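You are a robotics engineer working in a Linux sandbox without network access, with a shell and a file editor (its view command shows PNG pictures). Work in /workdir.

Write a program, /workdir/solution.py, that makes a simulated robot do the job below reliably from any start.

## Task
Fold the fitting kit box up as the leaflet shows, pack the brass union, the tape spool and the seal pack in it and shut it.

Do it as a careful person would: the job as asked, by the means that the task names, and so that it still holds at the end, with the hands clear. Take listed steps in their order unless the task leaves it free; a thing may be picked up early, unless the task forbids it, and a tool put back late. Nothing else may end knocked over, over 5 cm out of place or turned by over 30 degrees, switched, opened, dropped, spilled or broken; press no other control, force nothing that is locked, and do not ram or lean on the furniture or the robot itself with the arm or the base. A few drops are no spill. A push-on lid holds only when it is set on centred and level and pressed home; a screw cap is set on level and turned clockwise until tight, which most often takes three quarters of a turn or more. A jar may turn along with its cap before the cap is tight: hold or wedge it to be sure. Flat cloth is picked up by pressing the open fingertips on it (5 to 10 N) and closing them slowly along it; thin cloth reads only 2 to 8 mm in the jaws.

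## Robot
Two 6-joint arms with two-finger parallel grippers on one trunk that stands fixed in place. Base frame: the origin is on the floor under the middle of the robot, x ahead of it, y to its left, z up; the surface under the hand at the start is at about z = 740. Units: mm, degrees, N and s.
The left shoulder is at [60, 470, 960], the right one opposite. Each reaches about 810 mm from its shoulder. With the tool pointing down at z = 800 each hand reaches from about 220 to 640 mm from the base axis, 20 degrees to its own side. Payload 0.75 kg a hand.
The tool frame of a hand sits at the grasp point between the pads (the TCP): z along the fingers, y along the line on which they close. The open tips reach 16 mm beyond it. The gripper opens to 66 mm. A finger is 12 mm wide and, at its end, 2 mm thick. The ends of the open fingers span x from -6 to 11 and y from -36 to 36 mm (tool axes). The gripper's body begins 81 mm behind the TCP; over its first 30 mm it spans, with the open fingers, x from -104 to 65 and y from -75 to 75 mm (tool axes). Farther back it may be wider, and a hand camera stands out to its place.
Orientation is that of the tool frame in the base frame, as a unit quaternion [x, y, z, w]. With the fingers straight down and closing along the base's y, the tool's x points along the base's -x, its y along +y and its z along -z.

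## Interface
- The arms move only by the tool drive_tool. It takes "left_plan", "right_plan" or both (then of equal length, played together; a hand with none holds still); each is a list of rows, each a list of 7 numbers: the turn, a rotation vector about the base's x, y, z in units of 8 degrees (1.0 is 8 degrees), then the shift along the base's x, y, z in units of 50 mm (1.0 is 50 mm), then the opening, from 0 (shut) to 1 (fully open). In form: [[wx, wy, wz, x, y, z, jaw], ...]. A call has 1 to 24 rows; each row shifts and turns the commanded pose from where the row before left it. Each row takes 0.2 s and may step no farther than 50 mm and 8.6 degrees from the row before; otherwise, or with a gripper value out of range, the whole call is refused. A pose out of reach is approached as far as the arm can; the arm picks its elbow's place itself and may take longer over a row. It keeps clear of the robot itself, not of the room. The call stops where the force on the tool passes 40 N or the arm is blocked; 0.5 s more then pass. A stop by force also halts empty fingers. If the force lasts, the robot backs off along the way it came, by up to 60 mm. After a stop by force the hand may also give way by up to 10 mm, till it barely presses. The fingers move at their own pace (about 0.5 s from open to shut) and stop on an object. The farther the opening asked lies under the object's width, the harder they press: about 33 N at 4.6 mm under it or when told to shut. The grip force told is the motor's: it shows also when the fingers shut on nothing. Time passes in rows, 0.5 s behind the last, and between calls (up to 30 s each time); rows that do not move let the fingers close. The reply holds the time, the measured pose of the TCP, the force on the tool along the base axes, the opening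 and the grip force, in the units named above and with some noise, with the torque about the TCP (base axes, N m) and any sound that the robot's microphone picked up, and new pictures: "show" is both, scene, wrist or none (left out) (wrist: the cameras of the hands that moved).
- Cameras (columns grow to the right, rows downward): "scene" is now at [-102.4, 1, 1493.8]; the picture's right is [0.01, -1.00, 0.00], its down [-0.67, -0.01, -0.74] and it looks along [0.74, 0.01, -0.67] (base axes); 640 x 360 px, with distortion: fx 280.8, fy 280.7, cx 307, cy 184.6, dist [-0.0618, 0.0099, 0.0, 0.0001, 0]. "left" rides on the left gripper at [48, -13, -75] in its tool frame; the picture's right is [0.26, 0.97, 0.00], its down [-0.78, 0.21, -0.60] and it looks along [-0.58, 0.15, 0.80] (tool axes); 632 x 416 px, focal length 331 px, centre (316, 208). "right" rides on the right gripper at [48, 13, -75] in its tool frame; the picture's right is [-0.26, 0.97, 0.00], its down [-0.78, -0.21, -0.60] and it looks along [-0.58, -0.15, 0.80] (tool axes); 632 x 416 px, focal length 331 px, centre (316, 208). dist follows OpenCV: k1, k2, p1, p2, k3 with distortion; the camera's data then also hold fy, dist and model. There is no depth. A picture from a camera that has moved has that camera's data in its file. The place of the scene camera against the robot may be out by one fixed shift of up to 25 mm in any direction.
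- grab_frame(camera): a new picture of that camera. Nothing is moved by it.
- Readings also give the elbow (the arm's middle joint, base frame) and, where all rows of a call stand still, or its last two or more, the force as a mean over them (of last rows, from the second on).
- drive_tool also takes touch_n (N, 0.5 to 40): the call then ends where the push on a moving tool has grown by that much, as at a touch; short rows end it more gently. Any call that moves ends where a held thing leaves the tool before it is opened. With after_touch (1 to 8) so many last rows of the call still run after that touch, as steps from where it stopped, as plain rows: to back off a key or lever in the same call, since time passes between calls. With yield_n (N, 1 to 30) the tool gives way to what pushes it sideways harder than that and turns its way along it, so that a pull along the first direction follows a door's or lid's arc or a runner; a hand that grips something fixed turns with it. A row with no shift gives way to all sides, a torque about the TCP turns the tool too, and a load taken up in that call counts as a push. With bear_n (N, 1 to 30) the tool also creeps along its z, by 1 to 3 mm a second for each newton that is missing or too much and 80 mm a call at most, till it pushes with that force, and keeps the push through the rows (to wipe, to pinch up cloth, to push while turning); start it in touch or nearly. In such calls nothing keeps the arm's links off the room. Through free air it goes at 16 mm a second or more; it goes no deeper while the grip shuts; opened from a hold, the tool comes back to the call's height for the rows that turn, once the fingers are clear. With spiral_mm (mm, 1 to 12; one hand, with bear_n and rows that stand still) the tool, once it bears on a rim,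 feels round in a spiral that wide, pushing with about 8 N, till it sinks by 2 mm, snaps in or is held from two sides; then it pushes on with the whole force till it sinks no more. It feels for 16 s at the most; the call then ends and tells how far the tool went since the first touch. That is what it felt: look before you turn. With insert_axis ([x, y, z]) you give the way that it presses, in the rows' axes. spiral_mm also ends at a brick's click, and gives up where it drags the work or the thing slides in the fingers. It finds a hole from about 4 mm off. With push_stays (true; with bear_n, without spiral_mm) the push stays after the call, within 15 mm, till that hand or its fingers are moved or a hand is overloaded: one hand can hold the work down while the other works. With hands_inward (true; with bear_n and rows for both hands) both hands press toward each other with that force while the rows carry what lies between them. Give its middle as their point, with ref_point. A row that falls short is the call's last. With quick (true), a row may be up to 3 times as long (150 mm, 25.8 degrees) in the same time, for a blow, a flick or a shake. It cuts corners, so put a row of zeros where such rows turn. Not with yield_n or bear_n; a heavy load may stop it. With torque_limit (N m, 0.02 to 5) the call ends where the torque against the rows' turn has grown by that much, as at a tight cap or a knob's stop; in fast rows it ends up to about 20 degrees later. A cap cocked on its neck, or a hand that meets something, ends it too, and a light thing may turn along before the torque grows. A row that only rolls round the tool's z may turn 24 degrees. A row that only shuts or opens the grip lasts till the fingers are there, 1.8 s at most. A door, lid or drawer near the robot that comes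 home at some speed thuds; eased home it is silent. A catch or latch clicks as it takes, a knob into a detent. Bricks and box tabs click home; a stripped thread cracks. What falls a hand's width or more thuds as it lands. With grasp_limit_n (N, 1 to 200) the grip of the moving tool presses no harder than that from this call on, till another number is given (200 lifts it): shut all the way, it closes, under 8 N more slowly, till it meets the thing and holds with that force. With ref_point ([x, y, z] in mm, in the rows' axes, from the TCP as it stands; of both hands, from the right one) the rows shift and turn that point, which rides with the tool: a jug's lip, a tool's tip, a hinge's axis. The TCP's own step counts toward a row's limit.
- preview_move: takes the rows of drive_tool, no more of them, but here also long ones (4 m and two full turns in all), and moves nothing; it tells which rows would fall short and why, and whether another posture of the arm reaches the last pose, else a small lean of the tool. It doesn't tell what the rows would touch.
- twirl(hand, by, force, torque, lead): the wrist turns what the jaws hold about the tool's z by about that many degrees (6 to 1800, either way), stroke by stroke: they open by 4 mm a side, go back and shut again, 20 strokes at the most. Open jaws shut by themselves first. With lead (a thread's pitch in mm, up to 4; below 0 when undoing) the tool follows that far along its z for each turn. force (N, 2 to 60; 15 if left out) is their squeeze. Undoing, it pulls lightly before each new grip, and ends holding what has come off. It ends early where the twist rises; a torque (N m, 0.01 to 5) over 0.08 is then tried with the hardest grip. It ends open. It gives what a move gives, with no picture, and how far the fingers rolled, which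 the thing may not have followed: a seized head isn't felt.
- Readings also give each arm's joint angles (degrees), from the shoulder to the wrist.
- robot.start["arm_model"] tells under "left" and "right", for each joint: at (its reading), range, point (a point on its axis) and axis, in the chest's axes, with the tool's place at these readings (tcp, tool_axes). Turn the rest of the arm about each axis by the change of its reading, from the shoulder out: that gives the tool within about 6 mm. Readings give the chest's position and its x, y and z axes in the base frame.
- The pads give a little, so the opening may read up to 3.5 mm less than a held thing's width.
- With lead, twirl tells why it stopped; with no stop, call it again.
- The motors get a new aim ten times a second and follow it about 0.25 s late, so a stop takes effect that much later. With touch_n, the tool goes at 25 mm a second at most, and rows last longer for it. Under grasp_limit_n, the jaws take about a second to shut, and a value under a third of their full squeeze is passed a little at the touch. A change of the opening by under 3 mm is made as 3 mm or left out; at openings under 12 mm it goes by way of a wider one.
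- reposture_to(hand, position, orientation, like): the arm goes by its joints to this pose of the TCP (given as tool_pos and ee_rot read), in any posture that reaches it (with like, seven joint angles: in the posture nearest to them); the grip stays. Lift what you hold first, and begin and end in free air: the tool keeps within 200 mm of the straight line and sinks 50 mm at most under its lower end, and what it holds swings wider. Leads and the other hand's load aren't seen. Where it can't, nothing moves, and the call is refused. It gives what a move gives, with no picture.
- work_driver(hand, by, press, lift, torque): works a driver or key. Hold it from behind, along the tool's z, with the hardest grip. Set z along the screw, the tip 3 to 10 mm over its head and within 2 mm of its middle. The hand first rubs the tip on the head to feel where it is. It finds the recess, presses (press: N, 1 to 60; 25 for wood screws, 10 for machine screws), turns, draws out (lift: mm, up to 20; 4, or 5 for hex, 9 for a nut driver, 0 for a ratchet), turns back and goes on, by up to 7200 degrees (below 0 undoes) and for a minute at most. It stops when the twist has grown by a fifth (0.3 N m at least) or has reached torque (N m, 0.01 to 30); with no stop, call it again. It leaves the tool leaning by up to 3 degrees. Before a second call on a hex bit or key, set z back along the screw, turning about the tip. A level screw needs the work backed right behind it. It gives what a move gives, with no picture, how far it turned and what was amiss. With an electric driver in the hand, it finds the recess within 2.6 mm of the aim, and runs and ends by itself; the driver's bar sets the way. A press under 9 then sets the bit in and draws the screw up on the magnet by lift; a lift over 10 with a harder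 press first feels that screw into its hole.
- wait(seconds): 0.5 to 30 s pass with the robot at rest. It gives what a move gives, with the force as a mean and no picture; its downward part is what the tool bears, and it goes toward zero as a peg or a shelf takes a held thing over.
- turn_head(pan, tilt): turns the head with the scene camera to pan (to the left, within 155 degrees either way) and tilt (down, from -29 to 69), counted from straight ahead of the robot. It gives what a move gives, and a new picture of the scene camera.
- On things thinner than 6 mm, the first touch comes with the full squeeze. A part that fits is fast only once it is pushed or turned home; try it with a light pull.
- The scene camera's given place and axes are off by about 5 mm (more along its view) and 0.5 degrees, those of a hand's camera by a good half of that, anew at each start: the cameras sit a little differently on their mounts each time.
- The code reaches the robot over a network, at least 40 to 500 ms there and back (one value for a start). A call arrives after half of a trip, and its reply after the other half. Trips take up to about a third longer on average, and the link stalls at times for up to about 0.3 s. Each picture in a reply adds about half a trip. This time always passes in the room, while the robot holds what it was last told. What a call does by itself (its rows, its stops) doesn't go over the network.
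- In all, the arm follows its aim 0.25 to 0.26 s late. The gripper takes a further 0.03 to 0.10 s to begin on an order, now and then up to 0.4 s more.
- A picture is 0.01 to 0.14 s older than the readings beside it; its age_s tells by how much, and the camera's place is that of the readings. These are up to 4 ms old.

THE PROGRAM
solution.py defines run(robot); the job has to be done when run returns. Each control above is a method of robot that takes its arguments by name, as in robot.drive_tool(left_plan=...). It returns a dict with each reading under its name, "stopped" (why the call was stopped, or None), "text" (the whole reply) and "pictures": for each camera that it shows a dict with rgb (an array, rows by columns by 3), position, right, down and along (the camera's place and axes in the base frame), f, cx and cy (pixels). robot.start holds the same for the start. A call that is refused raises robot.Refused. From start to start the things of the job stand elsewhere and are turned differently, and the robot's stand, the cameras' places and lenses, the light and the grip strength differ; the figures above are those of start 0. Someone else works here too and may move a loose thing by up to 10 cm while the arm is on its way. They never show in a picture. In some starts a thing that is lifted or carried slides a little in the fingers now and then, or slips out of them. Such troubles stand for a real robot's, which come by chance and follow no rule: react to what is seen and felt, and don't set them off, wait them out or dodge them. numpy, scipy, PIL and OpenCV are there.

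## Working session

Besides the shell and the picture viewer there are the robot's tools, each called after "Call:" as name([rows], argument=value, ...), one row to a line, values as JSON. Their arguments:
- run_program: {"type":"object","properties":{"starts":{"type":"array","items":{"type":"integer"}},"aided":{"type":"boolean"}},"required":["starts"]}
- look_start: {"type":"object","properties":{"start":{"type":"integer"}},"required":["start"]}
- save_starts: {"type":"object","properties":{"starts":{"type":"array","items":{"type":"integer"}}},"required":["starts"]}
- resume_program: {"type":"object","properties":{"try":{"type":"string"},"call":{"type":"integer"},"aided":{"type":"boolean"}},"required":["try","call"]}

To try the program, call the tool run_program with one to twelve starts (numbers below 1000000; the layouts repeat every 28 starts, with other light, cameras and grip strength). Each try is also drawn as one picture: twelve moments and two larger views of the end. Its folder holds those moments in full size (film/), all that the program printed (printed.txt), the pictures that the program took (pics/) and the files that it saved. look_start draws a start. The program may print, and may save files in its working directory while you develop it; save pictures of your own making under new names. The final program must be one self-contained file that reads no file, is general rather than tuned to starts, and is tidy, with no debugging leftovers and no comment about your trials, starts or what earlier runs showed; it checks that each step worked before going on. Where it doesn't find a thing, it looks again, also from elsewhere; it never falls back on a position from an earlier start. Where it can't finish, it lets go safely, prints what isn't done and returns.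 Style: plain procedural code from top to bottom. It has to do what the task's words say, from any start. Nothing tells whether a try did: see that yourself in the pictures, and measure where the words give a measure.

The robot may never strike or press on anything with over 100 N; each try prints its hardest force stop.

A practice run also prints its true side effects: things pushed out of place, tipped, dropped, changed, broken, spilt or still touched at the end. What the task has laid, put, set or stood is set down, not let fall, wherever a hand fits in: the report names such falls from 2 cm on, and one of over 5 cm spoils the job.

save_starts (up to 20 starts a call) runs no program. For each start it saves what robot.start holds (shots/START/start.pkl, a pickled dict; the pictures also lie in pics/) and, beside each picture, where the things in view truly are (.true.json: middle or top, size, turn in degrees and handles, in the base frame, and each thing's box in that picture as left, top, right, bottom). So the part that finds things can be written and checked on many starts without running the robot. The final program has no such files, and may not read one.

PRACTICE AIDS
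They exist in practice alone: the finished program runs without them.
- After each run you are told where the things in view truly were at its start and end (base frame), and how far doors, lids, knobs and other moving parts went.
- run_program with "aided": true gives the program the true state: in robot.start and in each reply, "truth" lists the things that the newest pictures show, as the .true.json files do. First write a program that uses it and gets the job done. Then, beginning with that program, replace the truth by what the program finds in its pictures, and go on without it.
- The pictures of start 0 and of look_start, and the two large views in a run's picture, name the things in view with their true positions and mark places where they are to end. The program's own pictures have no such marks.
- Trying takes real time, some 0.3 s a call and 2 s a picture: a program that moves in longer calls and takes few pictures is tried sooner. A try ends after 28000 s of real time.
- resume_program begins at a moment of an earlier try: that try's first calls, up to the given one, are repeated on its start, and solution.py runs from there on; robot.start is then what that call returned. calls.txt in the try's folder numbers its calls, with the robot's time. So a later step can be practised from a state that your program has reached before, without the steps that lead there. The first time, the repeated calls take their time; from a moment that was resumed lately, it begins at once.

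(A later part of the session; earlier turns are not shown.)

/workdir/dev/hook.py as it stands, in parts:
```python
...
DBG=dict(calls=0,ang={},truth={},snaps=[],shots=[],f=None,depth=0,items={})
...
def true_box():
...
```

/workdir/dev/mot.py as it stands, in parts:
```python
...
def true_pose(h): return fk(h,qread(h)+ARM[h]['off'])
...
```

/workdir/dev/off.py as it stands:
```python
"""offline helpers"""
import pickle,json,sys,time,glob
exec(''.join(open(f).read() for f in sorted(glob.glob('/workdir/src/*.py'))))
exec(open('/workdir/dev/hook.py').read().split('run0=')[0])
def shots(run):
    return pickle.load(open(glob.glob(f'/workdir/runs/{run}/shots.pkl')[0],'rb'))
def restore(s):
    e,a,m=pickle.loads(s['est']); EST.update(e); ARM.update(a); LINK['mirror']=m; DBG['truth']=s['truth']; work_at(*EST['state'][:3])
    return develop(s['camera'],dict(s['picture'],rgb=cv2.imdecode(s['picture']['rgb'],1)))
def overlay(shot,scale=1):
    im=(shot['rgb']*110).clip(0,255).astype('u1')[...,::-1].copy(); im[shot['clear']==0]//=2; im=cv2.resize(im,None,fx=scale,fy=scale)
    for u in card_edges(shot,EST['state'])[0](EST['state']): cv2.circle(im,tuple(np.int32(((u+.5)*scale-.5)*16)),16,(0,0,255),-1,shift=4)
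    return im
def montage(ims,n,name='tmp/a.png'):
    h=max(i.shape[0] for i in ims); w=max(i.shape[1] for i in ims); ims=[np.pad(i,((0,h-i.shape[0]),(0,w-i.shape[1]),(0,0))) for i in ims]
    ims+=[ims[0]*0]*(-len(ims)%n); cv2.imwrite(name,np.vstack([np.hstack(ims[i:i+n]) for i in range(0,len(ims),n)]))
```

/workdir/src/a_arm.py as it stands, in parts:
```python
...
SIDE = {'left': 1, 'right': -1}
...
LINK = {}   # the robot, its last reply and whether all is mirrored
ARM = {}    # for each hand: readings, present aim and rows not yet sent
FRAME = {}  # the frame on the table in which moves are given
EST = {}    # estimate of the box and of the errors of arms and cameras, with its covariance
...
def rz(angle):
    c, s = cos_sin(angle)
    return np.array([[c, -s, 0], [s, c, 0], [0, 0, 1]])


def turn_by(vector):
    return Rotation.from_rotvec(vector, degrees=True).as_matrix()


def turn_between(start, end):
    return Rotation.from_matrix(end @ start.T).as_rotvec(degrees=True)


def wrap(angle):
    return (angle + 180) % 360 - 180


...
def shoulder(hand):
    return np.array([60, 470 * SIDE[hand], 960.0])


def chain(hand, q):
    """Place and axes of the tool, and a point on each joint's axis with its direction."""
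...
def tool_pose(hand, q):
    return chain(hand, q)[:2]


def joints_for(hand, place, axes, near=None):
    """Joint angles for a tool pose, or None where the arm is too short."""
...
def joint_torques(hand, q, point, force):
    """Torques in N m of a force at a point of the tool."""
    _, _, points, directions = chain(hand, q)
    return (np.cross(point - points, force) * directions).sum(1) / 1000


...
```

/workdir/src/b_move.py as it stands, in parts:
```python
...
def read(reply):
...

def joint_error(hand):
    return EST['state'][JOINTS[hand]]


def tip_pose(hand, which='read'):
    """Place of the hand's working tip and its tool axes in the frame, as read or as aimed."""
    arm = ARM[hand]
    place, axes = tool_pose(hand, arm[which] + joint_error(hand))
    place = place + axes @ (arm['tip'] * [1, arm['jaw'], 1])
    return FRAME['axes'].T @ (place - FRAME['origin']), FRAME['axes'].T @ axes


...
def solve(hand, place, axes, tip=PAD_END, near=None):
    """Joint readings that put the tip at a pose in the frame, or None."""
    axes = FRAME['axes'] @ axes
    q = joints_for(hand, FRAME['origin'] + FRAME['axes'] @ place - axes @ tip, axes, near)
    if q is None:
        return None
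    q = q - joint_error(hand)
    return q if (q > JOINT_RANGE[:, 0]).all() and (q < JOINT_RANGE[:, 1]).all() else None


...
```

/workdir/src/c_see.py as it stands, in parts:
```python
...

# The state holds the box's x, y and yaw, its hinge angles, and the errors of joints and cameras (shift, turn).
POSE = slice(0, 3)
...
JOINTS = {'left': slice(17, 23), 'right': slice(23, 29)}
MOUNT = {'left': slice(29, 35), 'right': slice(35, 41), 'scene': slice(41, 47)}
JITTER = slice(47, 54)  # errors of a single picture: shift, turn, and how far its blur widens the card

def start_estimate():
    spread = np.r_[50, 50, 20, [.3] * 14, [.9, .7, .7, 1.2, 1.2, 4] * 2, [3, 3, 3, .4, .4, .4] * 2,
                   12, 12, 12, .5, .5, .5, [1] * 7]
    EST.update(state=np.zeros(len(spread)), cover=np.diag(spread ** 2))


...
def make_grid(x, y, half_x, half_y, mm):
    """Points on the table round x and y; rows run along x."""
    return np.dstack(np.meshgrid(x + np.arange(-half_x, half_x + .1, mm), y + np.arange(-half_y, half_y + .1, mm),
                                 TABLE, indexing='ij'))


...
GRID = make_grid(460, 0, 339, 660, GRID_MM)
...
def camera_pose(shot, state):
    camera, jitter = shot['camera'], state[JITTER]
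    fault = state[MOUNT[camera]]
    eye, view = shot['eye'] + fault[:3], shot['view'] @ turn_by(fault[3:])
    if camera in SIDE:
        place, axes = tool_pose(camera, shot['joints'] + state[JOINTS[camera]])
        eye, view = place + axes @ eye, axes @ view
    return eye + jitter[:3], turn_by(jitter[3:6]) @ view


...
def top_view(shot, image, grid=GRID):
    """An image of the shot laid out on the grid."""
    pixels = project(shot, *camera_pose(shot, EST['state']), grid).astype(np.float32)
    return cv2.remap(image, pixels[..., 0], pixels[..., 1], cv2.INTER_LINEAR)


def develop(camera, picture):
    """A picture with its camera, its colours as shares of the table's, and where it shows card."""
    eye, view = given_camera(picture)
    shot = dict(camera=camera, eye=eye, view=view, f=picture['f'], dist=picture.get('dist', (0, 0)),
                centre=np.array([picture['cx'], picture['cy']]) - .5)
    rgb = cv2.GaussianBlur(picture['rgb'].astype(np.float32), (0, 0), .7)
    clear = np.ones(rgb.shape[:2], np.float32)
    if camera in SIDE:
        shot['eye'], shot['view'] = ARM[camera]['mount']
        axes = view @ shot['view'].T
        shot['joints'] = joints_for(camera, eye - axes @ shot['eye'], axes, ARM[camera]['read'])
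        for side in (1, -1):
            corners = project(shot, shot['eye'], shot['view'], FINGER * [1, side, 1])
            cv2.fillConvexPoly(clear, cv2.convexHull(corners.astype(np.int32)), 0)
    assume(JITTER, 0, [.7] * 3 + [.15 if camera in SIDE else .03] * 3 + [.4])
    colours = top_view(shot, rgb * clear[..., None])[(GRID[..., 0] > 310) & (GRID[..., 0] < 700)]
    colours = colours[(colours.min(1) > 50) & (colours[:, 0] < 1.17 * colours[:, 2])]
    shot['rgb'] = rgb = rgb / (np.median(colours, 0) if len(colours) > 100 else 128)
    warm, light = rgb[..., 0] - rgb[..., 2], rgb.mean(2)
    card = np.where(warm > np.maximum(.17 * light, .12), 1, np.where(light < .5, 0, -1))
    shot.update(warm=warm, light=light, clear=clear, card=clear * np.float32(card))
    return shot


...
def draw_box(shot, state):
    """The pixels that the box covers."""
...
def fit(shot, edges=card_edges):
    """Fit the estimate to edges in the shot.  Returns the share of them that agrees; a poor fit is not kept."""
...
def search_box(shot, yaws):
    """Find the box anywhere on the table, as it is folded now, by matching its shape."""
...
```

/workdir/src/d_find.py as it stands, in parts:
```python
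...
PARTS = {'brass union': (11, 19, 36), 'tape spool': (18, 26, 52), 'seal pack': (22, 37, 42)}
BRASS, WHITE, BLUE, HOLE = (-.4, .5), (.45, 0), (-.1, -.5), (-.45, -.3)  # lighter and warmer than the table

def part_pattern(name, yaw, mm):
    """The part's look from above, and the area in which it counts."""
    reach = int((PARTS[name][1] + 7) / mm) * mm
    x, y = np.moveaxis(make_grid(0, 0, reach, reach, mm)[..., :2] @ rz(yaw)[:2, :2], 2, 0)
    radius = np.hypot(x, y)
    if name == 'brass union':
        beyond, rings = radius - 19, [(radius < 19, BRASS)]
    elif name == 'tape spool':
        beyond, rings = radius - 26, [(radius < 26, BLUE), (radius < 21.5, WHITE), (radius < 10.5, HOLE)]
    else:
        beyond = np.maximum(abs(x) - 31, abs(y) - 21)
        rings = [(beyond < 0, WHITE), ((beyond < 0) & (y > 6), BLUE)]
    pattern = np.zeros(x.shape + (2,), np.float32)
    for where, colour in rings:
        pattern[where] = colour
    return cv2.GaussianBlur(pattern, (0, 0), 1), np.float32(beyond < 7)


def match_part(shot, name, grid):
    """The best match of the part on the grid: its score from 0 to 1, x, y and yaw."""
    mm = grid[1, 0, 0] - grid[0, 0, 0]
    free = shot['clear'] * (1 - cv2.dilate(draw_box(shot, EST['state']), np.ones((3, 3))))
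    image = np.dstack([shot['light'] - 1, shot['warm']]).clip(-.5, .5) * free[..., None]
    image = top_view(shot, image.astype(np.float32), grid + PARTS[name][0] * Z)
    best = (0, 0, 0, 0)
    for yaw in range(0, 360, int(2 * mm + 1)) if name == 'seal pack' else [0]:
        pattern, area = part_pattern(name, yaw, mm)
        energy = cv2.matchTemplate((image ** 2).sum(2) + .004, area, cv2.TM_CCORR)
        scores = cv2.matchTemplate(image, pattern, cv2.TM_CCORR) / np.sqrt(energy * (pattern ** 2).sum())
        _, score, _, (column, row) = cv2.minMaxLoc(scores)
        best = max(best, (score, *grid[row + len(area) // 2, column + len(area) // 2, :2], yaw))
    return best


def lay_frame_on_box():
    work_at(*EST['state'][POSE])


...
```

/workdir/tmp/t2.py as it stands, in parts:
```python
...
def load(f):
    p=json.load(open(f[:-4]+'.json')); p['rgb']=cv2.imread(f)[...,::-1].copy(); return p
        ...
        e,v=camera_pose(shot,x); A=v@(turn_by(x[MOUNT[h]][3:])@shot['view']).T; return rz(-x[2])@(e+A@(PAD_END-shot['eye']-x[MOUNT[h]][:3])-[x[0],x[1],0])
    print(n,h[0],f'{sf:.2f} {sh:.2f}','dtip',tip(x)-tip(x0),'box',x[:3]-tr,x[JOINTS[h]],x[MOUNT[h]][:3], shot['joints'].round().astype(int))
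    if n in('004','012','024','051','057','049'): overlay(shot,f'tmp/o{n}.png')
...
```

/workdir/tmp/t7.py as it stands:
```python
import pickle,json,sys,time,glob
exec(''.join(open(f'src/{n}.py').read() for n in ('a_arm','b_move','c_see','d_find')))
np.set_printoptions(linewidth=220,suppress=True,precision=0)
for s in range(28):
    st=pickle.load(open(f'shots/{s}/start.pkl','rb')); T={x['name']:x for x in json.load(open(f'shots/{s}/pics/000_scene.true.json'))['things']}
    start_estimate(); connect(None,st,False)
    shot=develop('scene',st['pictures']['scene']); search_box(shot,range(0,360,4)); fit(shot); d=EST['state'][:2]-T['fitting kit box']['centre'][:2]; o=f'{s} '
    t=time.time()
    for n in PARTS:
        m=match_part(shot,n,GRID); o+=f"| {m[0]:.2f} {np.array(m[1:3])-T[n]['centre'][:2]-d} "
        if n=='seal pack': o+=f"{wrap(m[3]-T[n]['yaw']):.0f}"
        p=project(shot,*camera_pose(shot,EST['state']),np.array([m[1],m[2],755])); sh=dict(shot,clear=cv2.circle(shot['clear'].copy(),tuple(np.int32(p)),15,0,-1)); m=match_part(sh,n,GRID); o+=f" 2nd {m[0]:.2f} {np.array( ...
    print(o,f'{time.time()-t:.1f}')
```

```bash
cd /workdir; cat > tmp/t10.py <<'E'
exec(open('dev/off.py').read())
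np.set_printoptions(precision=2)
data=pickle.load(open('tmp/cal2.pkl','rb'))
def grav(h,q):
    _, axes, points, _ = chain(h, q); w=np.zeros(6)
    for kg, centre, joints in ((.8, .32 * points[1] + .68 * points[2], 2), (.75, .45 * points[2] + .55 * points[4], 3),(.85, points[4] + axes @ [-8, 0, 85], 6)):
        w[:joints] += joint_torques(h, q, centre, -9.81 * kg * Z)[:joints]
    return w
O=[]
for i,((run,h),d) in enumerate(data.items()):
    for q,eye,view,C,e0,v0 in d['obs']:
        def f(p):
            pl,ax=tool_pose(h,q+p[:6]); e=pl+ax@(e0+p[6:9])+p[12:15]; v=ax@v0@turn_by(p[9:12]); return np.r_[eye-e,turn_between(v,view)]
        p=np.r_[np.zeros(6),d['m'],0,0,0]
        for _ in range(2):
            J=np.array([(f(p)-f(p+.01*e))/.01 for e in np.eye(15)]).T; r=f(p)+J@p
            p[:6]=np.linalg.lstsq(J[:,:6].T@J[:,:6]+.3*np.eye(6),J[:,:6].T@(r-J[:,6:]@p[6:]),rcond=None)[0]
        lever=tool_pose(h,q)[0]-eye
        O.append((i,r,J,C,grav(h,q),lever,q))
N=len(data)
def solve_(model,show=False):
    n=15*N+12+12*N; A=[];b=[]; rows=[]
    for i,r,J,C,w,lever,q in O:
        M=np.zeros((6,n)); M[:,15*i:15*i+15]=J; M[:,15*N:15*N+6]=J[:,:6]*w; M[:,15*N+6:15*N+12]=J[:,:6]*np.tanh(w/.1)
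        k=15*N+12+12*i; M[:,k:k+6]=J[:,:6]*w; M[:,k+6:k+12]=J[:,:6]*np.tanh(w/.1)
        L=np.linalg.inv(np.linalg.cholesky(C+np.diag([.4]*3+[.08]*3)**2)); A.append(L@M); b.append(L@r); rows.append(M)
    sd=np.r_[np.tile(np.r_[1,1,1,2,2,4,[1]*6,[5 if 'base' in model else .001]*3],N),[1 if 'flex' in model else 1e-4]*6,[1 if 'play' in model else 1e-4]*6,np.tile(np.r_[np.array([0.001,.1,.1,.6,.6,1])*(1 if 'eachf' in model else 1e-3),[.4 if 'eachp' in model else 1e-4]*6],N)]
    P=np.diag(sd**-2); m=np.zeros(n)
    for i,d in enumerate(data.values()): k=slice(15*i+6,15*i+12); P[k,k]=np.linalg.inv(d['mc']); m[k]=d['m']
    A=np.vstack(A); b=np.concatenate(b); H=A.T@A+P; x=np.linalg.solve(H,A.T@b+P@m)
    chi=((A@x-b)**2).sum()+(x-m)@P@(x-m); ev=chi+np.linalg.slogdet(H)[1]-np.linalg.slogdet(P)[1]
    R=np.array([o[1]-M@x for o,M in zip(O,rows)]); tip=np.array([r[:3]+np.cross(np.radians(r[3:]),o[5]) for r,o in zip(R,O)])
    print(f'{model:20s} chi {chi:.0f}/{len(b)} ev {ev:.0f} tip rms',np.sqrt((tip**2).mean(0)),x[15*N:15*N+12])
    if show:
        for i,k in enumerate(data): print('  ',k,x[15*i:15*i+6],x[15*i+12:15*i+15],x[15*N+12+12*i:15*N+24+12*i])
for m in ('','base','flex','play','flex base','play base','flex play base','flex eachf','play eachp','flex play base eachf eachp'): solve_(m,m in('flex base','flex play base eachf eachp'))
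E
time python3 tmp/t10.py
```

```text
                     chi 443/252 ev 823 tip rms [1.35 1.16 1.05] [ 0.  0.  0. -0.  0. -0.  0.  0. -0. -0.  0. -0.]
base                 chi 141/252 ev 598 tip rms [0.96 0.58 0.75] [ 0.  0.  0.  0.  0.  0.  0.  0. -0.  0.  0.  0.]
flex                 chi 404/252 ev 808 tip rms [1.32 1.16 0.97] [ 0.    0.07 -0.16 -0.44  0.88 -0.79  0.   -0.   -0.   -0.   -0.   -0.  ]
play                 chi 419/252 ev 821 tip rms [1.43 1.13 1.01] [ 0.    0.   -0.    0.    0.   -0.    0.    0.29 -0.38 -0.04  0.12 -0.36]
flex base            chi 138/252 ev 617 tip rms [0.95 0.57 0.74] [ 0.    0.02 -0.04  0.14  0.25 -0.11  0.   -0.    0.   -0.   -0.   -0.  ]
   ('053_start14', 'left') [ 0.33  0.36 -0.28 -1.69 -1.18 -0.91] [-5.92 -2.44  1.9 ] [ 0.  0.  0. -0.  0. -0.  0.  0. -0. -0.  0. -0.]
   ('053_start14', 'right') [-0.18 -0.32  0.07  0.89  2.82  0.04] [ 8.14 -0.36 -0.43] [ 0. -0. -0.  0. -0.  0.  0. -0.  0. -0. -0.  0.]
   ('053_start2', 'left') [ 0.98 -0.39  0.46 -2.56  1.75 -4.22] [ 8.54 -0.13 -0.33] [ 0. -0. -0.  0. -0. -0.  0. -0.  0.  0. -0. -0.]
   ('053_start2', 'right') [ 0.01 -0.72  0.23  0.94  1.68  2.99] [ 5.22 -0.74 -1.71] [ 0. -0. -0.  0. -0.  0.  0. -0.  0.  0. -0.  0.]
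   ('053_start6', 'left') [ 0.07  0.53  0.5  -3.29  1.17  2.53] [ 3.1  -4.7   3.53] [ 0.  0.  0. -0.  0. -0.  0.  0.  0. -0.  0. -0.]
   ('053_start6', 'right') [-0.47  0.7  -0.28  0.31 -0.5   6.23] [-4.53  0.88  3.62] [ 0.  0.  0. -0.  0. -0.  0.  0. -0. -0.  0. -0.]
   ('053_start9', 'left') [ 0.47 -0.06  0.09 -1.86  0.9   0.28] [ 2.62 -2.31  0.24] [ 0. -0. -0.  0. -0. -0.  0. -0.  0.  0. -0. -0.]
   ('053_start9', 'right') [-0.1  -0.13  0.13  0.4  -1.78 -1.94] [-5.56  0.01  0.89] [ 0.  0. -0. -0. -0.  0.  0. -0.  0.  0. -0.  0.]
play base            chi 140/252 ev 617 tip rms [0.96 0.57 0.74] [0.   0.   0.   0.   0.   0.   0.   0.14 0.01 0.03 0.03 0.  ]
flex play base       chi 138/252 ev 632 tip rms [0.94 0.57 0.74] [ 0.    0.02 -0.04  0.25  0.62 -0.01  0.   -0.03  0.12 -0.02 -0.09 -0.06]
flex eachf           chi 298/252 ev 739 tip rms [1.1  1.08 0.79] [ 0.    0.05 -0.13 -0.43  0.72 -0.53  0.    0.   -0.   -0.    0.   -0.  ]
play eachp           chi 340/252 ev 790 tip rms [1.37 0.95 0.99] [ 0.    0.   -0.    0.    0.   -0.    0.    0.29 -0.38 -0.05  0.12 -0.21]
flex play base eachf eachp chi 107/252 ev 663 tip rms [0.7  0.47 0.66] [ 0.    0.03 -0.03  0.33  0.25 -0.01  0.   -0.05  0.11 -0.04  0.01 -0.09]
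   ('053_start14', 'left') [ 0.39  0.13 -0.29 -1.74 -1.21 -0.81] [-5.46 -2.39  1.62] [ 0.    0.02  0.01 -0.18  0.03 -0.04  0.    0.02 -0.05 -0.02  0.03 -0.06]
   ('053_start14', 'right') [-0.19 -0.19 -0.04  0.9   2.82  0.02] [ 8.1  -0.39 -0.29] [ 0.   -0.01 -0.    0.07  0.05  0.07  0.   -0.03 -0.01 -0.02 -0.04  0.11]
   ('053_start2', 'left') [ 0.97 -0.29  0.34 -2.53  1.76 -4.25] [ 8.6  -0.08 -0.28] [ 0.   -0.   -0.02  0.07 -0.04 -0.04  0.   -0.05  0.05  0.03 -0.02 -0.06]
   ('053_start2', 'right') [-0.12  0.03  0.08  1.15  1.72  2.71] [ 5.15 -0.57  0.02] [ 0.   -0.08 -0.01  0.46  0.01  0.07  0.    0.01  0.01  0.09 -0.26  0.12]
   ('053_start6', 'left') [ 0.19 -0.05  0.29 -3.53  1.19  2.82] [ 3.26 -5.08  1.45] [ 0.    0.06  0.03 -0.25  0.14 -0.02  0.   -0.01  0.05 -0.11  0.24 -0.03]
   ('053_start6', 'right') [-0.44  0.45 -0.32  0.24 -0.48  6.33] [-4.42  1.06  2.92] [ 0.    0.02 -0.   -0.03  0.04 -0.07  0.    0.07 -0.05 -0.02  0.09 -0.12]
   ('053_start9', 'left') [ 0.48 -0.   -0.02 -1.83  0.88  0.26] [ 2.89 -2.34  0.31] [ 0.   -0.01  0.02  0.07 -0.07 -0.02  0.   -0.   -0.    0.02 -0.04 -0.03]
   ('053_start9', 'right') [-0.1  -0.14  0.08  0.4  -1.78 -1.94] [-5.48 -0.04  0.87] [ 0.    0.01 -0.02 -0.08 -0.07  0.03  0.   -0.02  0.01  0.02 -0.01  0.05]
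real	0m1.675s
user	0m1.818s
sys	0m0.125s
```

```bash
cd /workdir; cat > tmp/t11.py <<'E'
exec(open('tmp/t10.py').read().split('def solve_')[0])
keys=list(data)
def solve_(model,show=False):
    K=20; n=K*N; A=[];b=[]; rows=[]
    for i,r,J,C,w,lever,q in O:
        h=keys[i][1]; pl,ax,pts,dirs=chain(h,q); eye=pl-lever
        M=np.zeros((6,n)); M[:,K*i:K*i+15]=J
        for k,a in enumerate((X,Y)): M[:,K*i+15+k]=np.r_[np.cross(np.radians(a),eye-shoulder(h)),a]
        for k,v in enumerate((pts[2]-pts[0],pts[4]-pts[2],ax[:,2])): M[:3,K*i+17+k]=v/np.linalg.norm(v)
        L=np.linalg.inv(np.linalg.cholesky(C+np.diag([.4]*3+[.08]*3)**2)); A.append(L@M); b.append(L@r); rows.append(M)
    sd=np.tile(np.r_[.6,.6,.6,2,2,4,[1]*6,5,3,2,[.4 if 'tilt' in model else .001]*2,[1.5 if 'link' in model else .001]*3],N)
    P=np.diag(sd**-2); m=np.zeros(n)
    for i,d in enumerate(data.values()): k=slice(K*i+6,K*i+12); P[k,k]=np.linalg.inv(d['mc']); m[k]=d['m']
    A=np.vstack(A); b=np.concatenate(b); H=A.T@A+P; x=np.linalg.solve(H,A.T@b+P@m)
    chi=((A@x-b)**2).sum()+(x-m)@P@(x-m); ev=chi+np.linalg.slogdet(H)[1]-np.linalg.slogdet(P)[1]
    R=np.array([o[1]-M@x for o,M in zip(O,rows)]); tip=np.array([r[:3]+np.cross(np.radians(r[3:]),o[5]) for r,o in zip(R,O)])
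    print(f'{model:20s} chi {chi:.0f}/{len(b)} ev {ev:.0f} tip rms',np.sqrt((tip**2).mean(0)))
    if show:
        for i,k in enumerate(data): print('  ',k,x[K*i:K*i+6],x[K*i+6:K*i+12],x[K*i+12:K*i+20])
for m in ('','tilt','link','tilt link'): solve_(m,m in ('tilt link',))
E
time python3 tmp/t11.py; python3 -c "
import pickle
for s in (2,14,9):
    st=pickle.load(open(f'/workdir/shots/{s}/start.pkl','rb')); print(st['chest position'],st['chest axes'],[st['arm_model'][h] for h in ('left',)] if s==2 else '')" | cut -c1-1200
```

```text
                     chi 156/252 ev 570 tip rms [0.94 0.58 0.75]
tilt                 chi 98/252 ev 540 tip rms [0.59 0.48 0.5 ]
link                 chi 142/252 ev 574 tip rms [0.86 0.52 0.7 ]
tilt link            chi 92/252 ev 552 tip rms [0.57 0.42 0.47]
   ('053_start14', 'left') [ 0.41  0.34 -0.24 -1.61 -1.21 -0.85] [-1.99  0.38  2.53 -0.24  0.11 -0.41] [-4.8  -2.65  0.21  0.1  -0.08  0.21 -0.57 -0.73]
   ('053_start14', 'right') [-0.18 -0.18 -0.08  0.88  2.77  0.01] [ 3.08 -0.31 -0.38 -0.07 -0.01 -0.15] [ 7.97 -0.52  0.31 -0.04  0.08 -0.1  -0.11  0.35]
   ('053_start2', 'left') [ 0.88 -0.29  0.17 -2.69  1.72 -4.3 ] [-0.68  1.87 -1.84 -0.18  0.11 -0.35] [ 7.74 -0.45  0.38 -0.04  0.3   0.02 -0.43  0.31]
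   ('053_start2', 'right') [-0.19 -0.52 -0.18  0.64  1.67  2.84] [-1.96  0.61  1.82  0.15  0.21 -0.11] [ 3.34 -1.08  0.44  0.2   0.6   0.5   0.5   0.31]
   ('053_start6', 'left') [ 0.47  0.41  0.67 -3.03  1.16  2.84] [ 4.43 -0.66 -2.18  0.1  -0.04  0.34] [ 5.48 -4.76  0.96  0.3  -0.56 -0.37 -0.44 -0.81]
   ('053_start6', 'right') [-0.29  0.37 -0.03  0.47 -0.42  6.39] [ 1.53 -0.03  1.05 -0.12 -0.13 -0.39] [-2.7   1.38  0.63 -0.2  -0.24  0.28  0.28 -1.51]
   ('053_start9', 'left') [ 0.46  0.   -0.05 -1.9   0.86  0.25] [-1.53 -0.65  0.6   0.04  0.05  0.32] [ 2.37 -2.15  0.62  0.05  0.14  0.29 -0.22  0.51]
   ('053_start9', 'right') [-0.08 -0.01  0.04  0.41 -1.8  -1.94] [ 3.4  -1.48 -4.86 -0.05 -0.12  0.07] [-5.39  0.03  0.25 -0.03 -0.    0.18 -0.18 -0.51]
[-0.0, 0.2, 960.0] [[1.0, 0.0, 0.0], [0.0, 1.0, 0.0], [0.0, 0.0, 1.0]] [{'at': [23.39, -5.71, 0.0, 98.59, -0.09, 88.19, 23.21], 'range': [[-175.0, 175.0], [-104.0, 70.0], [0.0, 0.0], [2.0, 178.0], [-175.0, 175.0], [-105.0, 126.0], [-175.0, 175.0]], 'point': [[60.0, 470.0, -48.0], [60.0, 470.0, 0.0], [60.0, 470.0, 0.0], [87.0, 458.3, 304.4], [270.3, 379.0, 294.4], [362.0, 339.4, 289.3], [360.3, 340.3, 184.6]], 'axis': [[0.0, 0.0, -1.0], [0.397, 0.9178, 0.0], [0.0, 0.0, 0.0], [0.397, 0.9178, 0.0], [-0.9167, 0.3965, 0.0503], [0.397, 0.9178, 0.0016], [0.0166, -0.0089, 0.9998]], 'slides': [False, False, False, False, False, False, False], 'tcp': [358.8, 341.2, 89.6], 'tool_axes': [[-0.9999, 0.0023, 0.0158], [0.0024, 1.0, 0.0089], [-0.0158, 0.0089, -0.9998]]}]
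[-0.0, 0.1, 960.1] [[1.0, -0.0002, 0.0], [0.0002, 1.0, 0.0], [0.0, 0.0, 1.0]] 
[0.0, 0.0, 959.8] [[1.0, 0.0, 0.0], [0.0, 1.0, 0.0], [0.0, 0.0, 1.0]] 
real	0m1.381s
user	0m1.602s
sys	0m0.048s
```

```bash
cd /workdir; python3 - <<'E'
s=open('src/b_move.py').read()
s=s.replace('''def joint_error(hand):
    return EST['state'][JOINTS[hand]]
''','''def true_pose(hand, q, state):
    """Where the tool is at these readings, given the errors of the arm's joints and stand."""
    place, axes = tool_pose(hand, q + state[JOINTS[hand]])
    shift, lean = state[STAND[hand]][:3], turn_by(state[STAND[hand]][3:])
    return shoulder(hand) + shift + lean @ (place - shoulder(hand)), lean @ axes
''')
s=s.replace("place, axes = tool_pose(hand, arm[which] + joint_error(hand))","place, axes = true_pose(hand, arm[which], EST['state'])")
s=s.replace('''    axes = FRAME['axes'] @ axes
    q = joints_for(hand, FRAME['origin'] + FRAME['axes'] @ place - axes @ tip, axes, near)
    if q is None:
        return None
    q = q - joint_error(hand)
''','''    state = EST['state']
    shift, lean = state[STAND[hand]][:3], turn_by(state[STAND[hand]][3:])
    place = FRAME['origin'] + FRAME['axes'] @ (place - axes @ tip) - shift - shoulder(hand)
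    q = joints_for(hand, shoulder(hand) + lean.T @ place, lean.T @ FRAME['axes'] @ axes, near)
    if q is None:
        return None
    q = q - state[JOINTS[hand]]
''')
open('src/b_move.py','w').write(s)
s=open('src/c_see.py').read()
s=s.replace("and the errors of joints and cameras (shift, turn).","and the errors of joints, stands and cameras.")
s=s.replace('''MOUNT = {'left': slice(29, 35), 'right': slice(35, 41), 'scene': slice(41, 47)}
JITTER = slice(47, 54) ''','''STAND = {'left': slice(29, 35), 'right': slice(35, 41)}  # shift and turn, as for the cameras' mounts
MOUNT = {'left': slice(41, 47), 'right': slice(47, 53), 'scene': slice(53, 59)}
JITTER = slice(59, 66) ''')
s=s.replace('''[.9, .7, .7, 1.2, 1.2, 4] * 2, [3, 3, 3, .4, .4, .4] * 2,
                   12,''','''[.5, .5, .5, 1.8, 1.8, 4] * 2, [5, 3, 1, .3, .3, .1] * 2,
                   [3, 3, 3, .4, .4, .4] * 2, 12,''')
s=s.replace("place, axes = tool_pose(camera, shot['joints'] + state[JOINTS[camera]])","place, axes = true_pose(camera, shot['joints'], state)")
s=s.replace("[.7] * 3 + [.15 if camera in SIDE else .03] * 3","[.5] * 3 + [.1 if camera in SIDE else .03] * 3")
open('src/c_see.py','w').write(s)
E
cat > tmp/t12.py <<'E'
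exec(open('dev/off.py').read())
def replay(run):
    out=[]; done=set()
    for s in shots(run):
        e,a,m=pickle.loads(s['est']); ARM.update(a); LINK['mirror']=m; DBG['truth']=s['truth']
        first=s['camera']=='scene' and not done
        if first: start_estimate()
        shot=develop(s['camera'],dict(s['picture'],rgb=cv2.imdecode(s['picture']['rgb'],1)))
        if first: search_box(shot,range(0,360,4))
        if s['camera']!='scene' and s['camera'] not in done: done.add(s['camera']); fit(shot,finger_edges)
        t=time.time(); sh=fit(shot); out.append((shot,pickle.dumps(EST),s['truth'],m)); b=true_box()
        print(s['call'],s['camera'][0],f'{sh:.2f}',EST['state'][:3]-b,end=' | ')
    print(f'{time.time()-t:.2f}s'); return out
ims=[]; keep=[]
for r in (14,2,6,9):
    o=replay(f'053_start{r}'); keep.append(o[-7:]); ims+=[cv2.resize((x[0]['rgb']*110).clip(0,255).astype('u1')[...,::-1],None,fx=.5,fy=.5) for x in o[-6:]]
pickle.dump(keep,open('tmp/hov.pkl','wb')); montage(ims,6)
E
python3 tmp/t12.py
```

```text
3 s 0.79 [-15.8   9.2  -0.2] | 5 l 0.98 [-0.7  6.   0. ] | 7 l 0.69 [ 0.1  5.3 -0. ] | 10 l 0.68 [0.2 4.9 0. ] | 12 l 0.99 [0.4 4.6 0.1] | 14 l 0.99 [0.4 4.3 0.1] | 17 r 0.99 [-3.8  2.6 -0.1] | 19 r 0.82 [-3.6  2.2 -0.2] | 22 r 0.78 [-3.7  2.2 -0.1] | 24 r 0.58 [-3.8  2.1 -0.1] | 26 r 0.95 [-3.4  1.9 -0.1] | 28 s 0.79 [-3.1  2.1 -0.5] | 30 l 0.00 [-3.5  1.9 -0.1] | 32 l 0.00 [-3.5  1.9 -0.1] | 35 l 0.00 [-3.5  1.9 -0.1] | 37 l 0.00 [-3.5  1.9 -0.1] | 40 r 0.00 [-3.   2.1 -0.4] | 42 r 0.00 [-3.   2.1 -0.4] | 0.01s
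3 s 0.97 [-10.5  -4.7   0.1] | 5 l 0.98 [-6.5  1.4  0.1] | 8 l 0.98 [-6.9  1.8  0.4] | 10 l 0.99 [-6.7  1.9  0.4] | 12 l 0.93 [-7.   2.5  0.4] | 15 r 0.97 [-7.6  2.7  0.5] | 17 r 0.99 [-7.3  2.3  0.4] | 20 r 0.99 [-7.6  2.3  0.3] | 22 r 1.00 [-7.4  2.4  0.3] | 24 r 0.95 [-7.3  2.6  0.3] | 26 s 0.98 [-7.1  2.4  0.3] | 28 l 0.95 [-7.6  2.4  0.3] | 30 l 0.95 [-7.7  2.5  0.3] | 33 l 0.00 [-7.7  2.5  0.3] | 35 l 0.00 [-7.7  2.5  0.3] | 38 r 0.00 [-7.5  2.6  0.3] | 40 r 0.00 [-7.5  2.6  0.3] | 0.00s
3 s 0.88 [-6.3 -0.7 -0.3] | 6 s 0.88 [-6.2  0.7  0.3] | 8 l 0.99 [-2.   5.   0.1] | 10 l 0.91 [-2.3  5.4  0.3] | 13 l 0.95 [-2.5  5.5  0.2] | 15 l 1.00 [-3.3  5.6  0.2] | 17 l 0.98 [-3.6  5.2  0.2] | 20 r 1.00 [-2.5  3.1  0.3] | 23 r 0.90 [-1.6  3.   0.4] | 25 r 0.98 [-1.7  3.3  0.4] | 27 r 0.97 [-2.   3.3  0.4] | 29 s 0.88 [-2.4  3.5  0.4] | 31 r 0.00 [-2.3  3.5  0.6] | 33 r 0.00 [-2.3  3.5  0.6] | 36 r 1.00 [-2.6  3.4  0.6] | 38 r 1.00 [-2.8  3.3  0.6] | 41 l 0.00 [-2.4  3.2  0.3] | 43 l 0.00 [-2.4  3.2  0.3] | 0.00s
3 s 1.00 [-7.5  1.5 -0.7] | 5 l 0.99 [-3.1  3.4 -0.4] | 7 l 0.99 [-3.8  3.1 -0.1] | 10 l 1.00 [-3.5  2.3  0. ] | 12 l 0.99 [-3.7  2.4  0. ] | 14 l 0.98 [-3.7  2.7  0. ] | 17 r 0.99 [-1.   2.3  0.1] | 19 r 0.98 [0.3 2.6 0.2] | 22 r 1.00 [0.3 2.8 0.2] | 24 r 0.99 [0.3 2.7 0.2] | 26 r 0.99 [0.2 2.7 0.1] | 28 s 1.00 [-0.4  2.6 -0.1] | 30 l 0.00 [-0.   2.6  0.2] | 32 l 0.00 [-0.   2.6  0.2] | 35 l 0.00 [-0.2  2.5  0.1] | 37 l 0.00 [-0.   2.6  0.2] | 40 r 0.00 [0.  2.6 0.2] | 42 r 0.00 [0.  2.6 0.2] | 0.00s
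```

View /workdir/tmp/a.png

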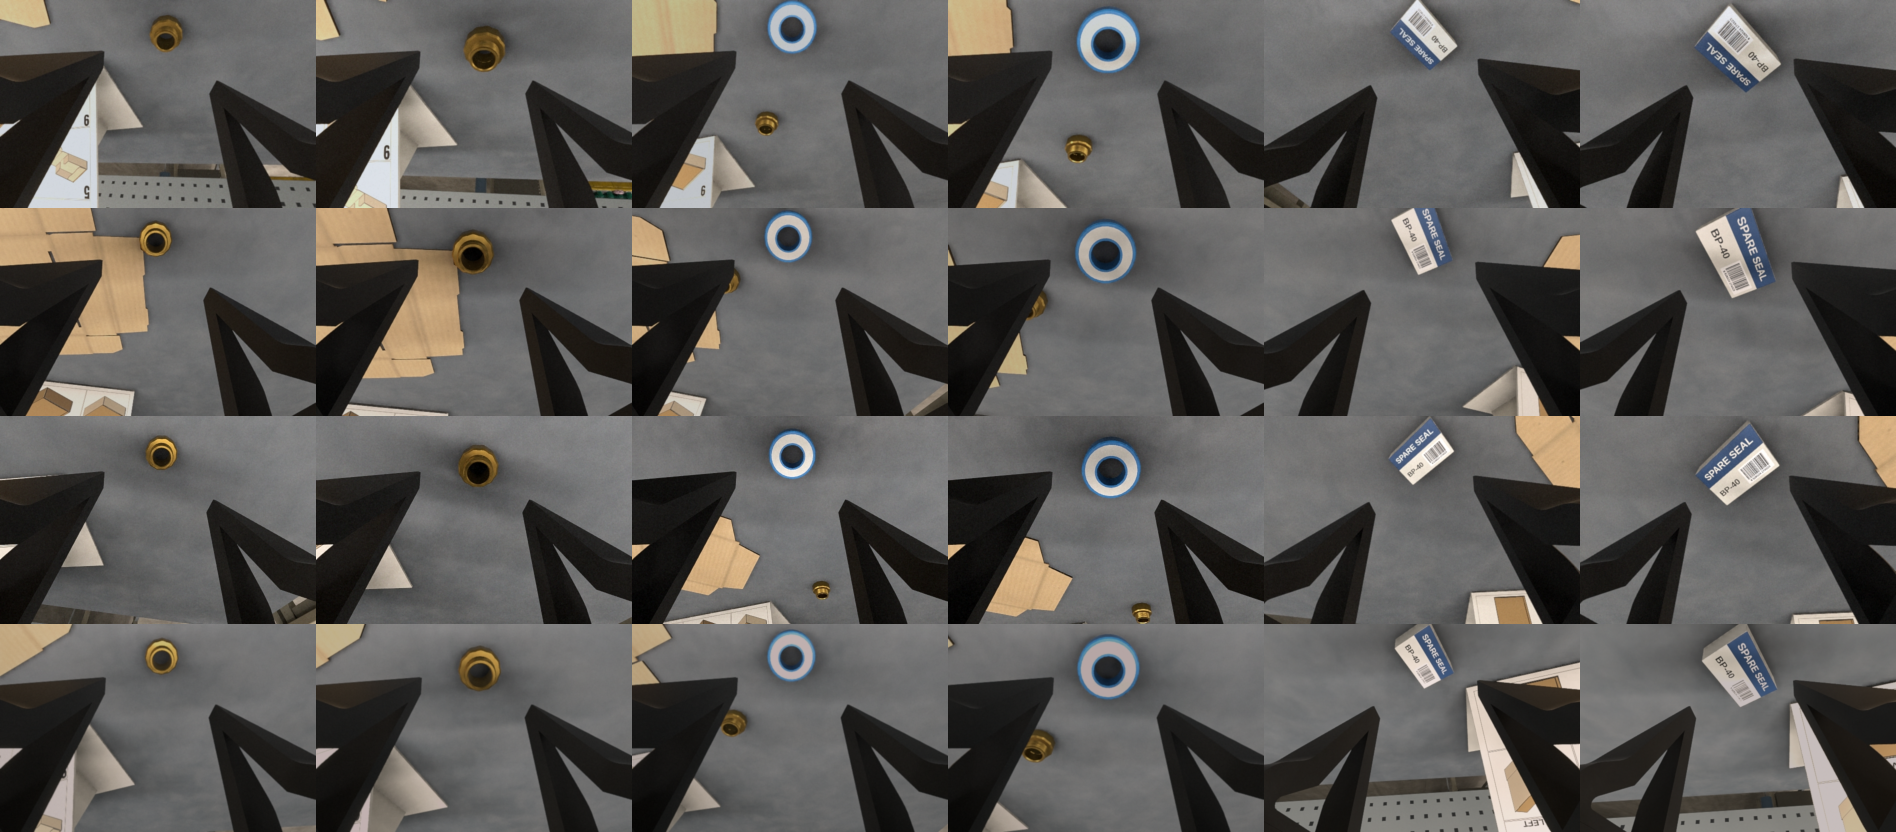

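```bash
cd /workdir; python3 - <<'E'
s=open('src/d_find.py').read()
a=s.index('def part_pattern'); b=s.index('def lay_frame_on_box')
s=s[:a]+'''def part_pattern(name, yaw, mm):
    """The part's look from above, and the area in which it counts."""
    reach = int((PARTS[name][1] + 12) / mm) * mm
    x, y = np.moveaxis(make_grid(0, 0, reach, reach, mm)[..., :2] @ rz(yaw)[:2, :2], 2, 0)
    radius = np.hypot(x, y)
    if name == 'brass union':
        beyond, fields = radius - 19, [(radius < 19, BRASS)]
    elif name == 'tape spool':
        beyond, fields = radius - 26, [(radius < 26, BLUE), (radius < 22.5, WHITE), (radius < 13.5, HOLE)]
    else:
        beyond = np.maximum(abs(x) - 31, abs(y) - 21)
        fields = [(beyond < 0, WHITE), ((beyond < 0) & (y > 5), BLUE)]
    pattern = np.zeros(x.shape + (2,), np.float32)
    for where, colour in fields:
        pattern[where] = colour
    return cv2.GaussianBlur(pattern, (0, 0), .8), np.float32(beyond < 12)


def match_part(shot, name, grid, yaws=range(0, 360, 6)):
    """The best match of the part on the grid: its score from 0 to 1, x, y and yaw."""
    mm = grid[1, 0, 0] - grid[0, 0, 0]
    bare = (shot['light'] > .9) & (cv2.dilate(draw_box(shot, EST['state']), np.ones((5, 5))) > 0)
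    image = np.dstack([shot['light'] - 1, shot['warm']]).clip(-.5, .5) * (shot['clear'] * ~bare)[..., None]
    image = top_view(shot, image.astype(np.float32), grid + PARTS[name][0] * Z)
    best = (0, 0, 0, 0)
    for yaw in yaws if name == 'seal pack' else [0]:
        pattern, area = part_pattern(name, yaw, mm)
        pattern = (pattern - .6 * pattern.sum((0, 1)) / area.sum()) * area[..., None]
        energy = cv2.matchTemplate((image ** 2).sum(2) + .004, area, cv2.TM_CCORR)
        scores = cv2.matchTemplate(image, pattern, cv2.TM_CCORR) / np.sqrt(energy * (pattern ** 2).sum())
        _, score, _, (column, row) = cv2.minMaxLoc(scores)
        best = max(best, (score, *grid[row + len(area) // 2, column + len(area) // 2, :2], yaw))
    return best


'''+s[b:]
open('src/d_find.py','w').write(s)
E
python3 tmp/t7.py | cut -c1-170
cat > tmp/t13.py <<'E'
exec(open('dev/off.py').read())
for o in pickle.load(open('tmp/hov.pkl','rb')):
    sc=o[0]; EST.update(pickle.loads(sc[1])); LINK['mirror']=sc[3]; M={n:match_part(sc[0],n,GRID) for n in PARTS}
    for i,(shot,e,T,m) in enumerate(o[1:]):
        n=list(PARTS)[i//2]; EST.update(pickle.loads(e)); t=time.time(); r=match_part(shot,n,make_grid(*M[n][1:3],100,100,1),range(0,360,3))
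        tr=np.multiply(sc[2][n]['centre'][:2],[1,m[1,1]])
        print(n[:5],f'scene {M[n][0]:.2f}',np.array(M[n][1:3])-tr,f'hand {r[0]:.2f}',np.array(r[1:3])-tr,wrap(r[3]*m[1,1]-sc[2][n]['yaw']) if i>3 else '',f'{time.time()-t:.1f}',end=' | ' if i%2==0 else '\n')
E
python3 tmp/t13.py
```

```text
0 | 0.60 [-8. -7.]  2nd 0.59 [580. -45.]| 0.67 [ 0. -3.]  2nd 0.19 [ 571. -306.]| 0.77 [-1.  0.] -3 2nd 0.54 [688. 222.] 1.8
1 | 0.67 [-4. -1.]  2nd 0.49 [466. -15.]| 0.62 [-2. -1.]  2nd 0.22 [ 355. -279.]| 0.72 [ 1. -0.] -3 2nd 0.51 [613. 264.] 1.8
2 | 0.69 [-2. -2.]  2nd 0.47 [589. -18.]| 0.68 [ 1. -0.]  2nd 0.16 [ 424. -306.]| 0.77 [1. 1.] -1 2nd 0.51 [730. 264.] 2.0
3 | 0.67 [-2. -1.]  2nd 0.53 [220.  -6.]| 0.62 [ 0. -1.]  2nd 0.22 [ 469. -324.]| 0.79 [-2.  1.] -2 2nd 0.55 [664. 303.] 2.1
4 | 0.73 [-1. -1.]  2nd 0.51 [ 571. -135.]| 0.60 [ 1. -2.]  2nd 0.21 [ 295. -369.]| 0.77 [0. 1.] 2 2nd 0.56 [ 622. -324.] 3.2
5 | 0.72 [-2. -4.]  2nd 0.52 [ 574. -117.]| 0.63 [6. 3.]  2nd 0.19 [613. 300.]| 0.78 [-4.  2.] -1 2nd 0.50 [733. 195.] 2.1
6 | 0.66 [-5. -5.]  2nd 0.42 [703. 231.]| 0.63 [3. 0.]  2nd 0.19 [ 448. -255.]| 0.77 [-2.  2.] -2 2nd 0.50 [607. 360.] 1.7
7 | 0.71 [ 0. -1.]  2nd 0.52 [565. -18.]| 0.59 [ 1. -1.]  2nd 0.19 [ 301. -207.]| 0.81 [-1.  1.] 2 2nd 0.52 [619. 276.] 2.1
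8 | 0.68 [-3. -3.]  2nd 0.64 [574. -18.]| 0.64 [-0. -0.]  2nd 0.25 [568. -18.]| 0.80 [-0.  2.] -2 2nd 0.53 [682. 258.] 2.0
9 | 0.70 [ 1. -3.]  2nd 0.61 [553. -99.]| 0.65 [3. 0.]  2nd 0.17 [ 640. -303.]| 0.78 [-3. -1.] -1 2nd 0.54 [613. 153.] 2.7
10 | 0.69 [-4. -5.]  2nd 0.55 [577. -42.]| 0.62 [ 3. -2.]  2nd 0.17 [ 454. -291.]| 0.78 [-0.  2.] -2 2nd 0.51 [700. 249.] 1.9
11 | 0.66 [-1. -2.]  2nd 0.48 [ 592. -177.]| 0.66 [1. 0.]  2nd 0.18 [ 577. -174.]| 0.76 [-1.  2.] -2 2nd 0.51 [718. 267.] 1.5
12 | 0.70 [-3. -4.]  2nd 0.48 [ 649. -195.]| 0.68 [-0. -2.]  2nd 0.18 [ 484. -351.]| 0.79 [ 1. -1.] -1 2nd 0.54 [616. 198.] 1.8
13 | 0.69 [-5. -2.]  2nd 0.45 [646. 327.]| 0.64 [-2. -1.]  2nd 0.17 [ 307. -354.]| 0.80 [3. 0.] -1 2nd 0.55 [ 673. -258.] 1.8
14 | 0.54 [-6. -5.]  2nd 0.53 [ 589. -168.]| 0.68 [ 0. -1.]  2nd 0.21 [ 469. -441.]| 0.79 [-5.  0.] 1 2nd 0.51 [661. 117.] 1.7
15 | 0.67 [-5. -5.]  2nd 0.52 [559. -99.]| 0.66 [ 1. -2.]  2nd 0.21 [ 370. -318.]| 0.79 [-1. -2.] 0 2nd 0.53 [688. 183.] 1.6
16 | 0.72 [-4. -2.]  2nd 0.46 [637. 399.]| 0.65 [0. 2.]  2nd 0.18 [ 412. -306.]| 0.79 [ 2. -0.] 0 2nd 0.56 [634. -60.] 1.5
17 | 0.70 [-2. -1.]  2nd 0.50 [ 589. -135.]| 0.67 [-1.  0.]  2nd 0.21 [ 472. -315.]| 0.79 [0. 0.] -3 2nd 0.52 [718. 327.] 1.7
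18 | 0.70 [-4. -2.]  2nd 0.63 [ 550. -129.]| 0.67 [ 1. -1.]  2nd 0.24 [ 544. -129.]| 0.80 [ 0. -1.] -1 2nd 0.51 [655.   0.] 1.8
19 | 0.65 [-7. -3.]  2nd 0.47 [625. -51.]| 0.60 [-0. -3.]  2nd 0.18 [ 424. -285.]| 0.75 [2. 2.] 1 2nd 0.50 [715. 312.] 2.0
20 | 0.74 [-4. -4.]  2nd 0.45 [757. 498.]| 0.60 [-0. -1.]  2nd 0.18 [ 664. -393.]| 0.77 [1. 0.] 0 2nd 0.53 [649.  15.] 2.0
21 | 0.59 [-6. -1.]  2nd 0.56 [430. -96.]| 0.68 [-0. -2.]  2nd 0.26 [424. -93.]| 0.79 [2. 2.] -4 2nd 0.51 [658. -33.] 1.7
22 | 0.60 [-7. -2.]  2nd 0.46 [646. 354.]| 0.64 [ 2. -1.]  2nd 0.19 [631. 348.]| 0.77 [1. 2.] 3 2nd 0.57 [ 664. -138.] 1.8
23 | 0.67 [-1. -2.]  2nd 0.61 [592. -93.]| 0.59 [0. 1.]  2nd 0.18 [ 349. -399.]| 0.77 [-1. -1.] 0 2nd 0.54 [628. 225.] 1.9
24 | 0.62 [ 0. -0.]  2nd 0.48 [ 688. -114.]| 0.67 [1. 2.]  2nd 0.22 [ 529. -321.]| 0.78 [-2.  1.] 2 2nd 0.53 [733. 345.] 1.7
25 | 0.77 [0. 1.]  2nd 0.62 [526. 150.]| 0.19 [-317. -634.]  2nd 0.21 [ 382. -408.]| 0.80 [-2.  2.] 0 2nd 0.53 [649. -15.] 1.6
26 | 0.65 [ 1. -1.]  2nd 0.58 [571. -51.]| 0.58 [ 2. -1.]  2nd 0.22 [ 367. -396.]| 0.77 [-2. -1.] 1 2nd 0.52 [616. 279.] 1.8
27 | 0.68 [-7. -2.]  2nd 0.51 [ 643. -156.]| 0.62 [-1. -0.]  2nd 0.21 [ 535. -348.]| 0.83 [2. 2.] 1 2nd 0.50 [658. -36.] 1.9
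brass scene 0.65 [-9. -1.] hand 0.70 [-4.  2.]  0.0 | brass scene 0.65 [-9. -1.] hand 0.67 [-3.  2.]  0.0
tape  scene 0.65 [-3.  0.] hand 0.80 [-3.  2.]  0.0 | tape  scene 0.65 [-3.  0.] hand 0.82 [-3.  3.]  0.0
seal  scene 0.80 [-5.  4.] hand 0.81 [-4.  3.] 1.0 0.9 | seal  scene 0.80 [-5.  4.] hand 0.77 [-5.  3.] 1.0 0.9
brass scene 0.74 [-9.  1.] hand 0.51 [-8.  1.]  0.0 | brass scene 0.74 [-9.  1.] hand 0.58 [-8.  1.]  0.0
tape  scene 0.66 [-6.  3.] hand 0.81 [-8.  2.]  0.0 | tape  scene 0.66 [-6.  3.] hand 0.80 [-8.  2.]  0.0
seal  scene 0.77 [-6.  1.] hand 0.77 [-5.  3.] -1.0 0.9 | seal  scene 0.77 [-6.  1.] hand 0.76 [-5.  2.] -1.0 0.9
brass scene 0.70 [-2.  6.] hand 0.58 [0. 3.]  0.0 | brass scene 0.70 [-2.  6.] hand 0.62 [0. 3.]  0.0
tape  scene 0.62 [3. 1.] hand 0.79 [0. 2.]  0.0 | tape  scene 0.62 [3. 1.] hand 0.79 [0. 2.]  0.0
seal  scene 0.78 [-5.  2.] hand 0.79 [-4.  5.] -179.0 0.8 | seal  scene 0.78 [-5.  2.] hand 0.77 [-4.  5.] -179.0 1.0
brass scene 0.70 [-6.  0.] hand 0.56 [-1.  2.]  0.0 | brass scene 0.70 [-6.  0.] hand 0.63 [-1.  2.]  0.0
tape  scene 0.64 [-1.  0.] hand 0.81 [-1.  2.]  0.0 | tape  scene 0.64 [-1.  0.] hand 0.82 [-1.  2.]  0.0
seal  scene 0.80 [2. 5.] hand 0.79 [3. 4.] -1.0 1.1 | seal  scene 0.80 [2. 5.] hand 0.77 [2. 3.] -1.0 0.9
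```

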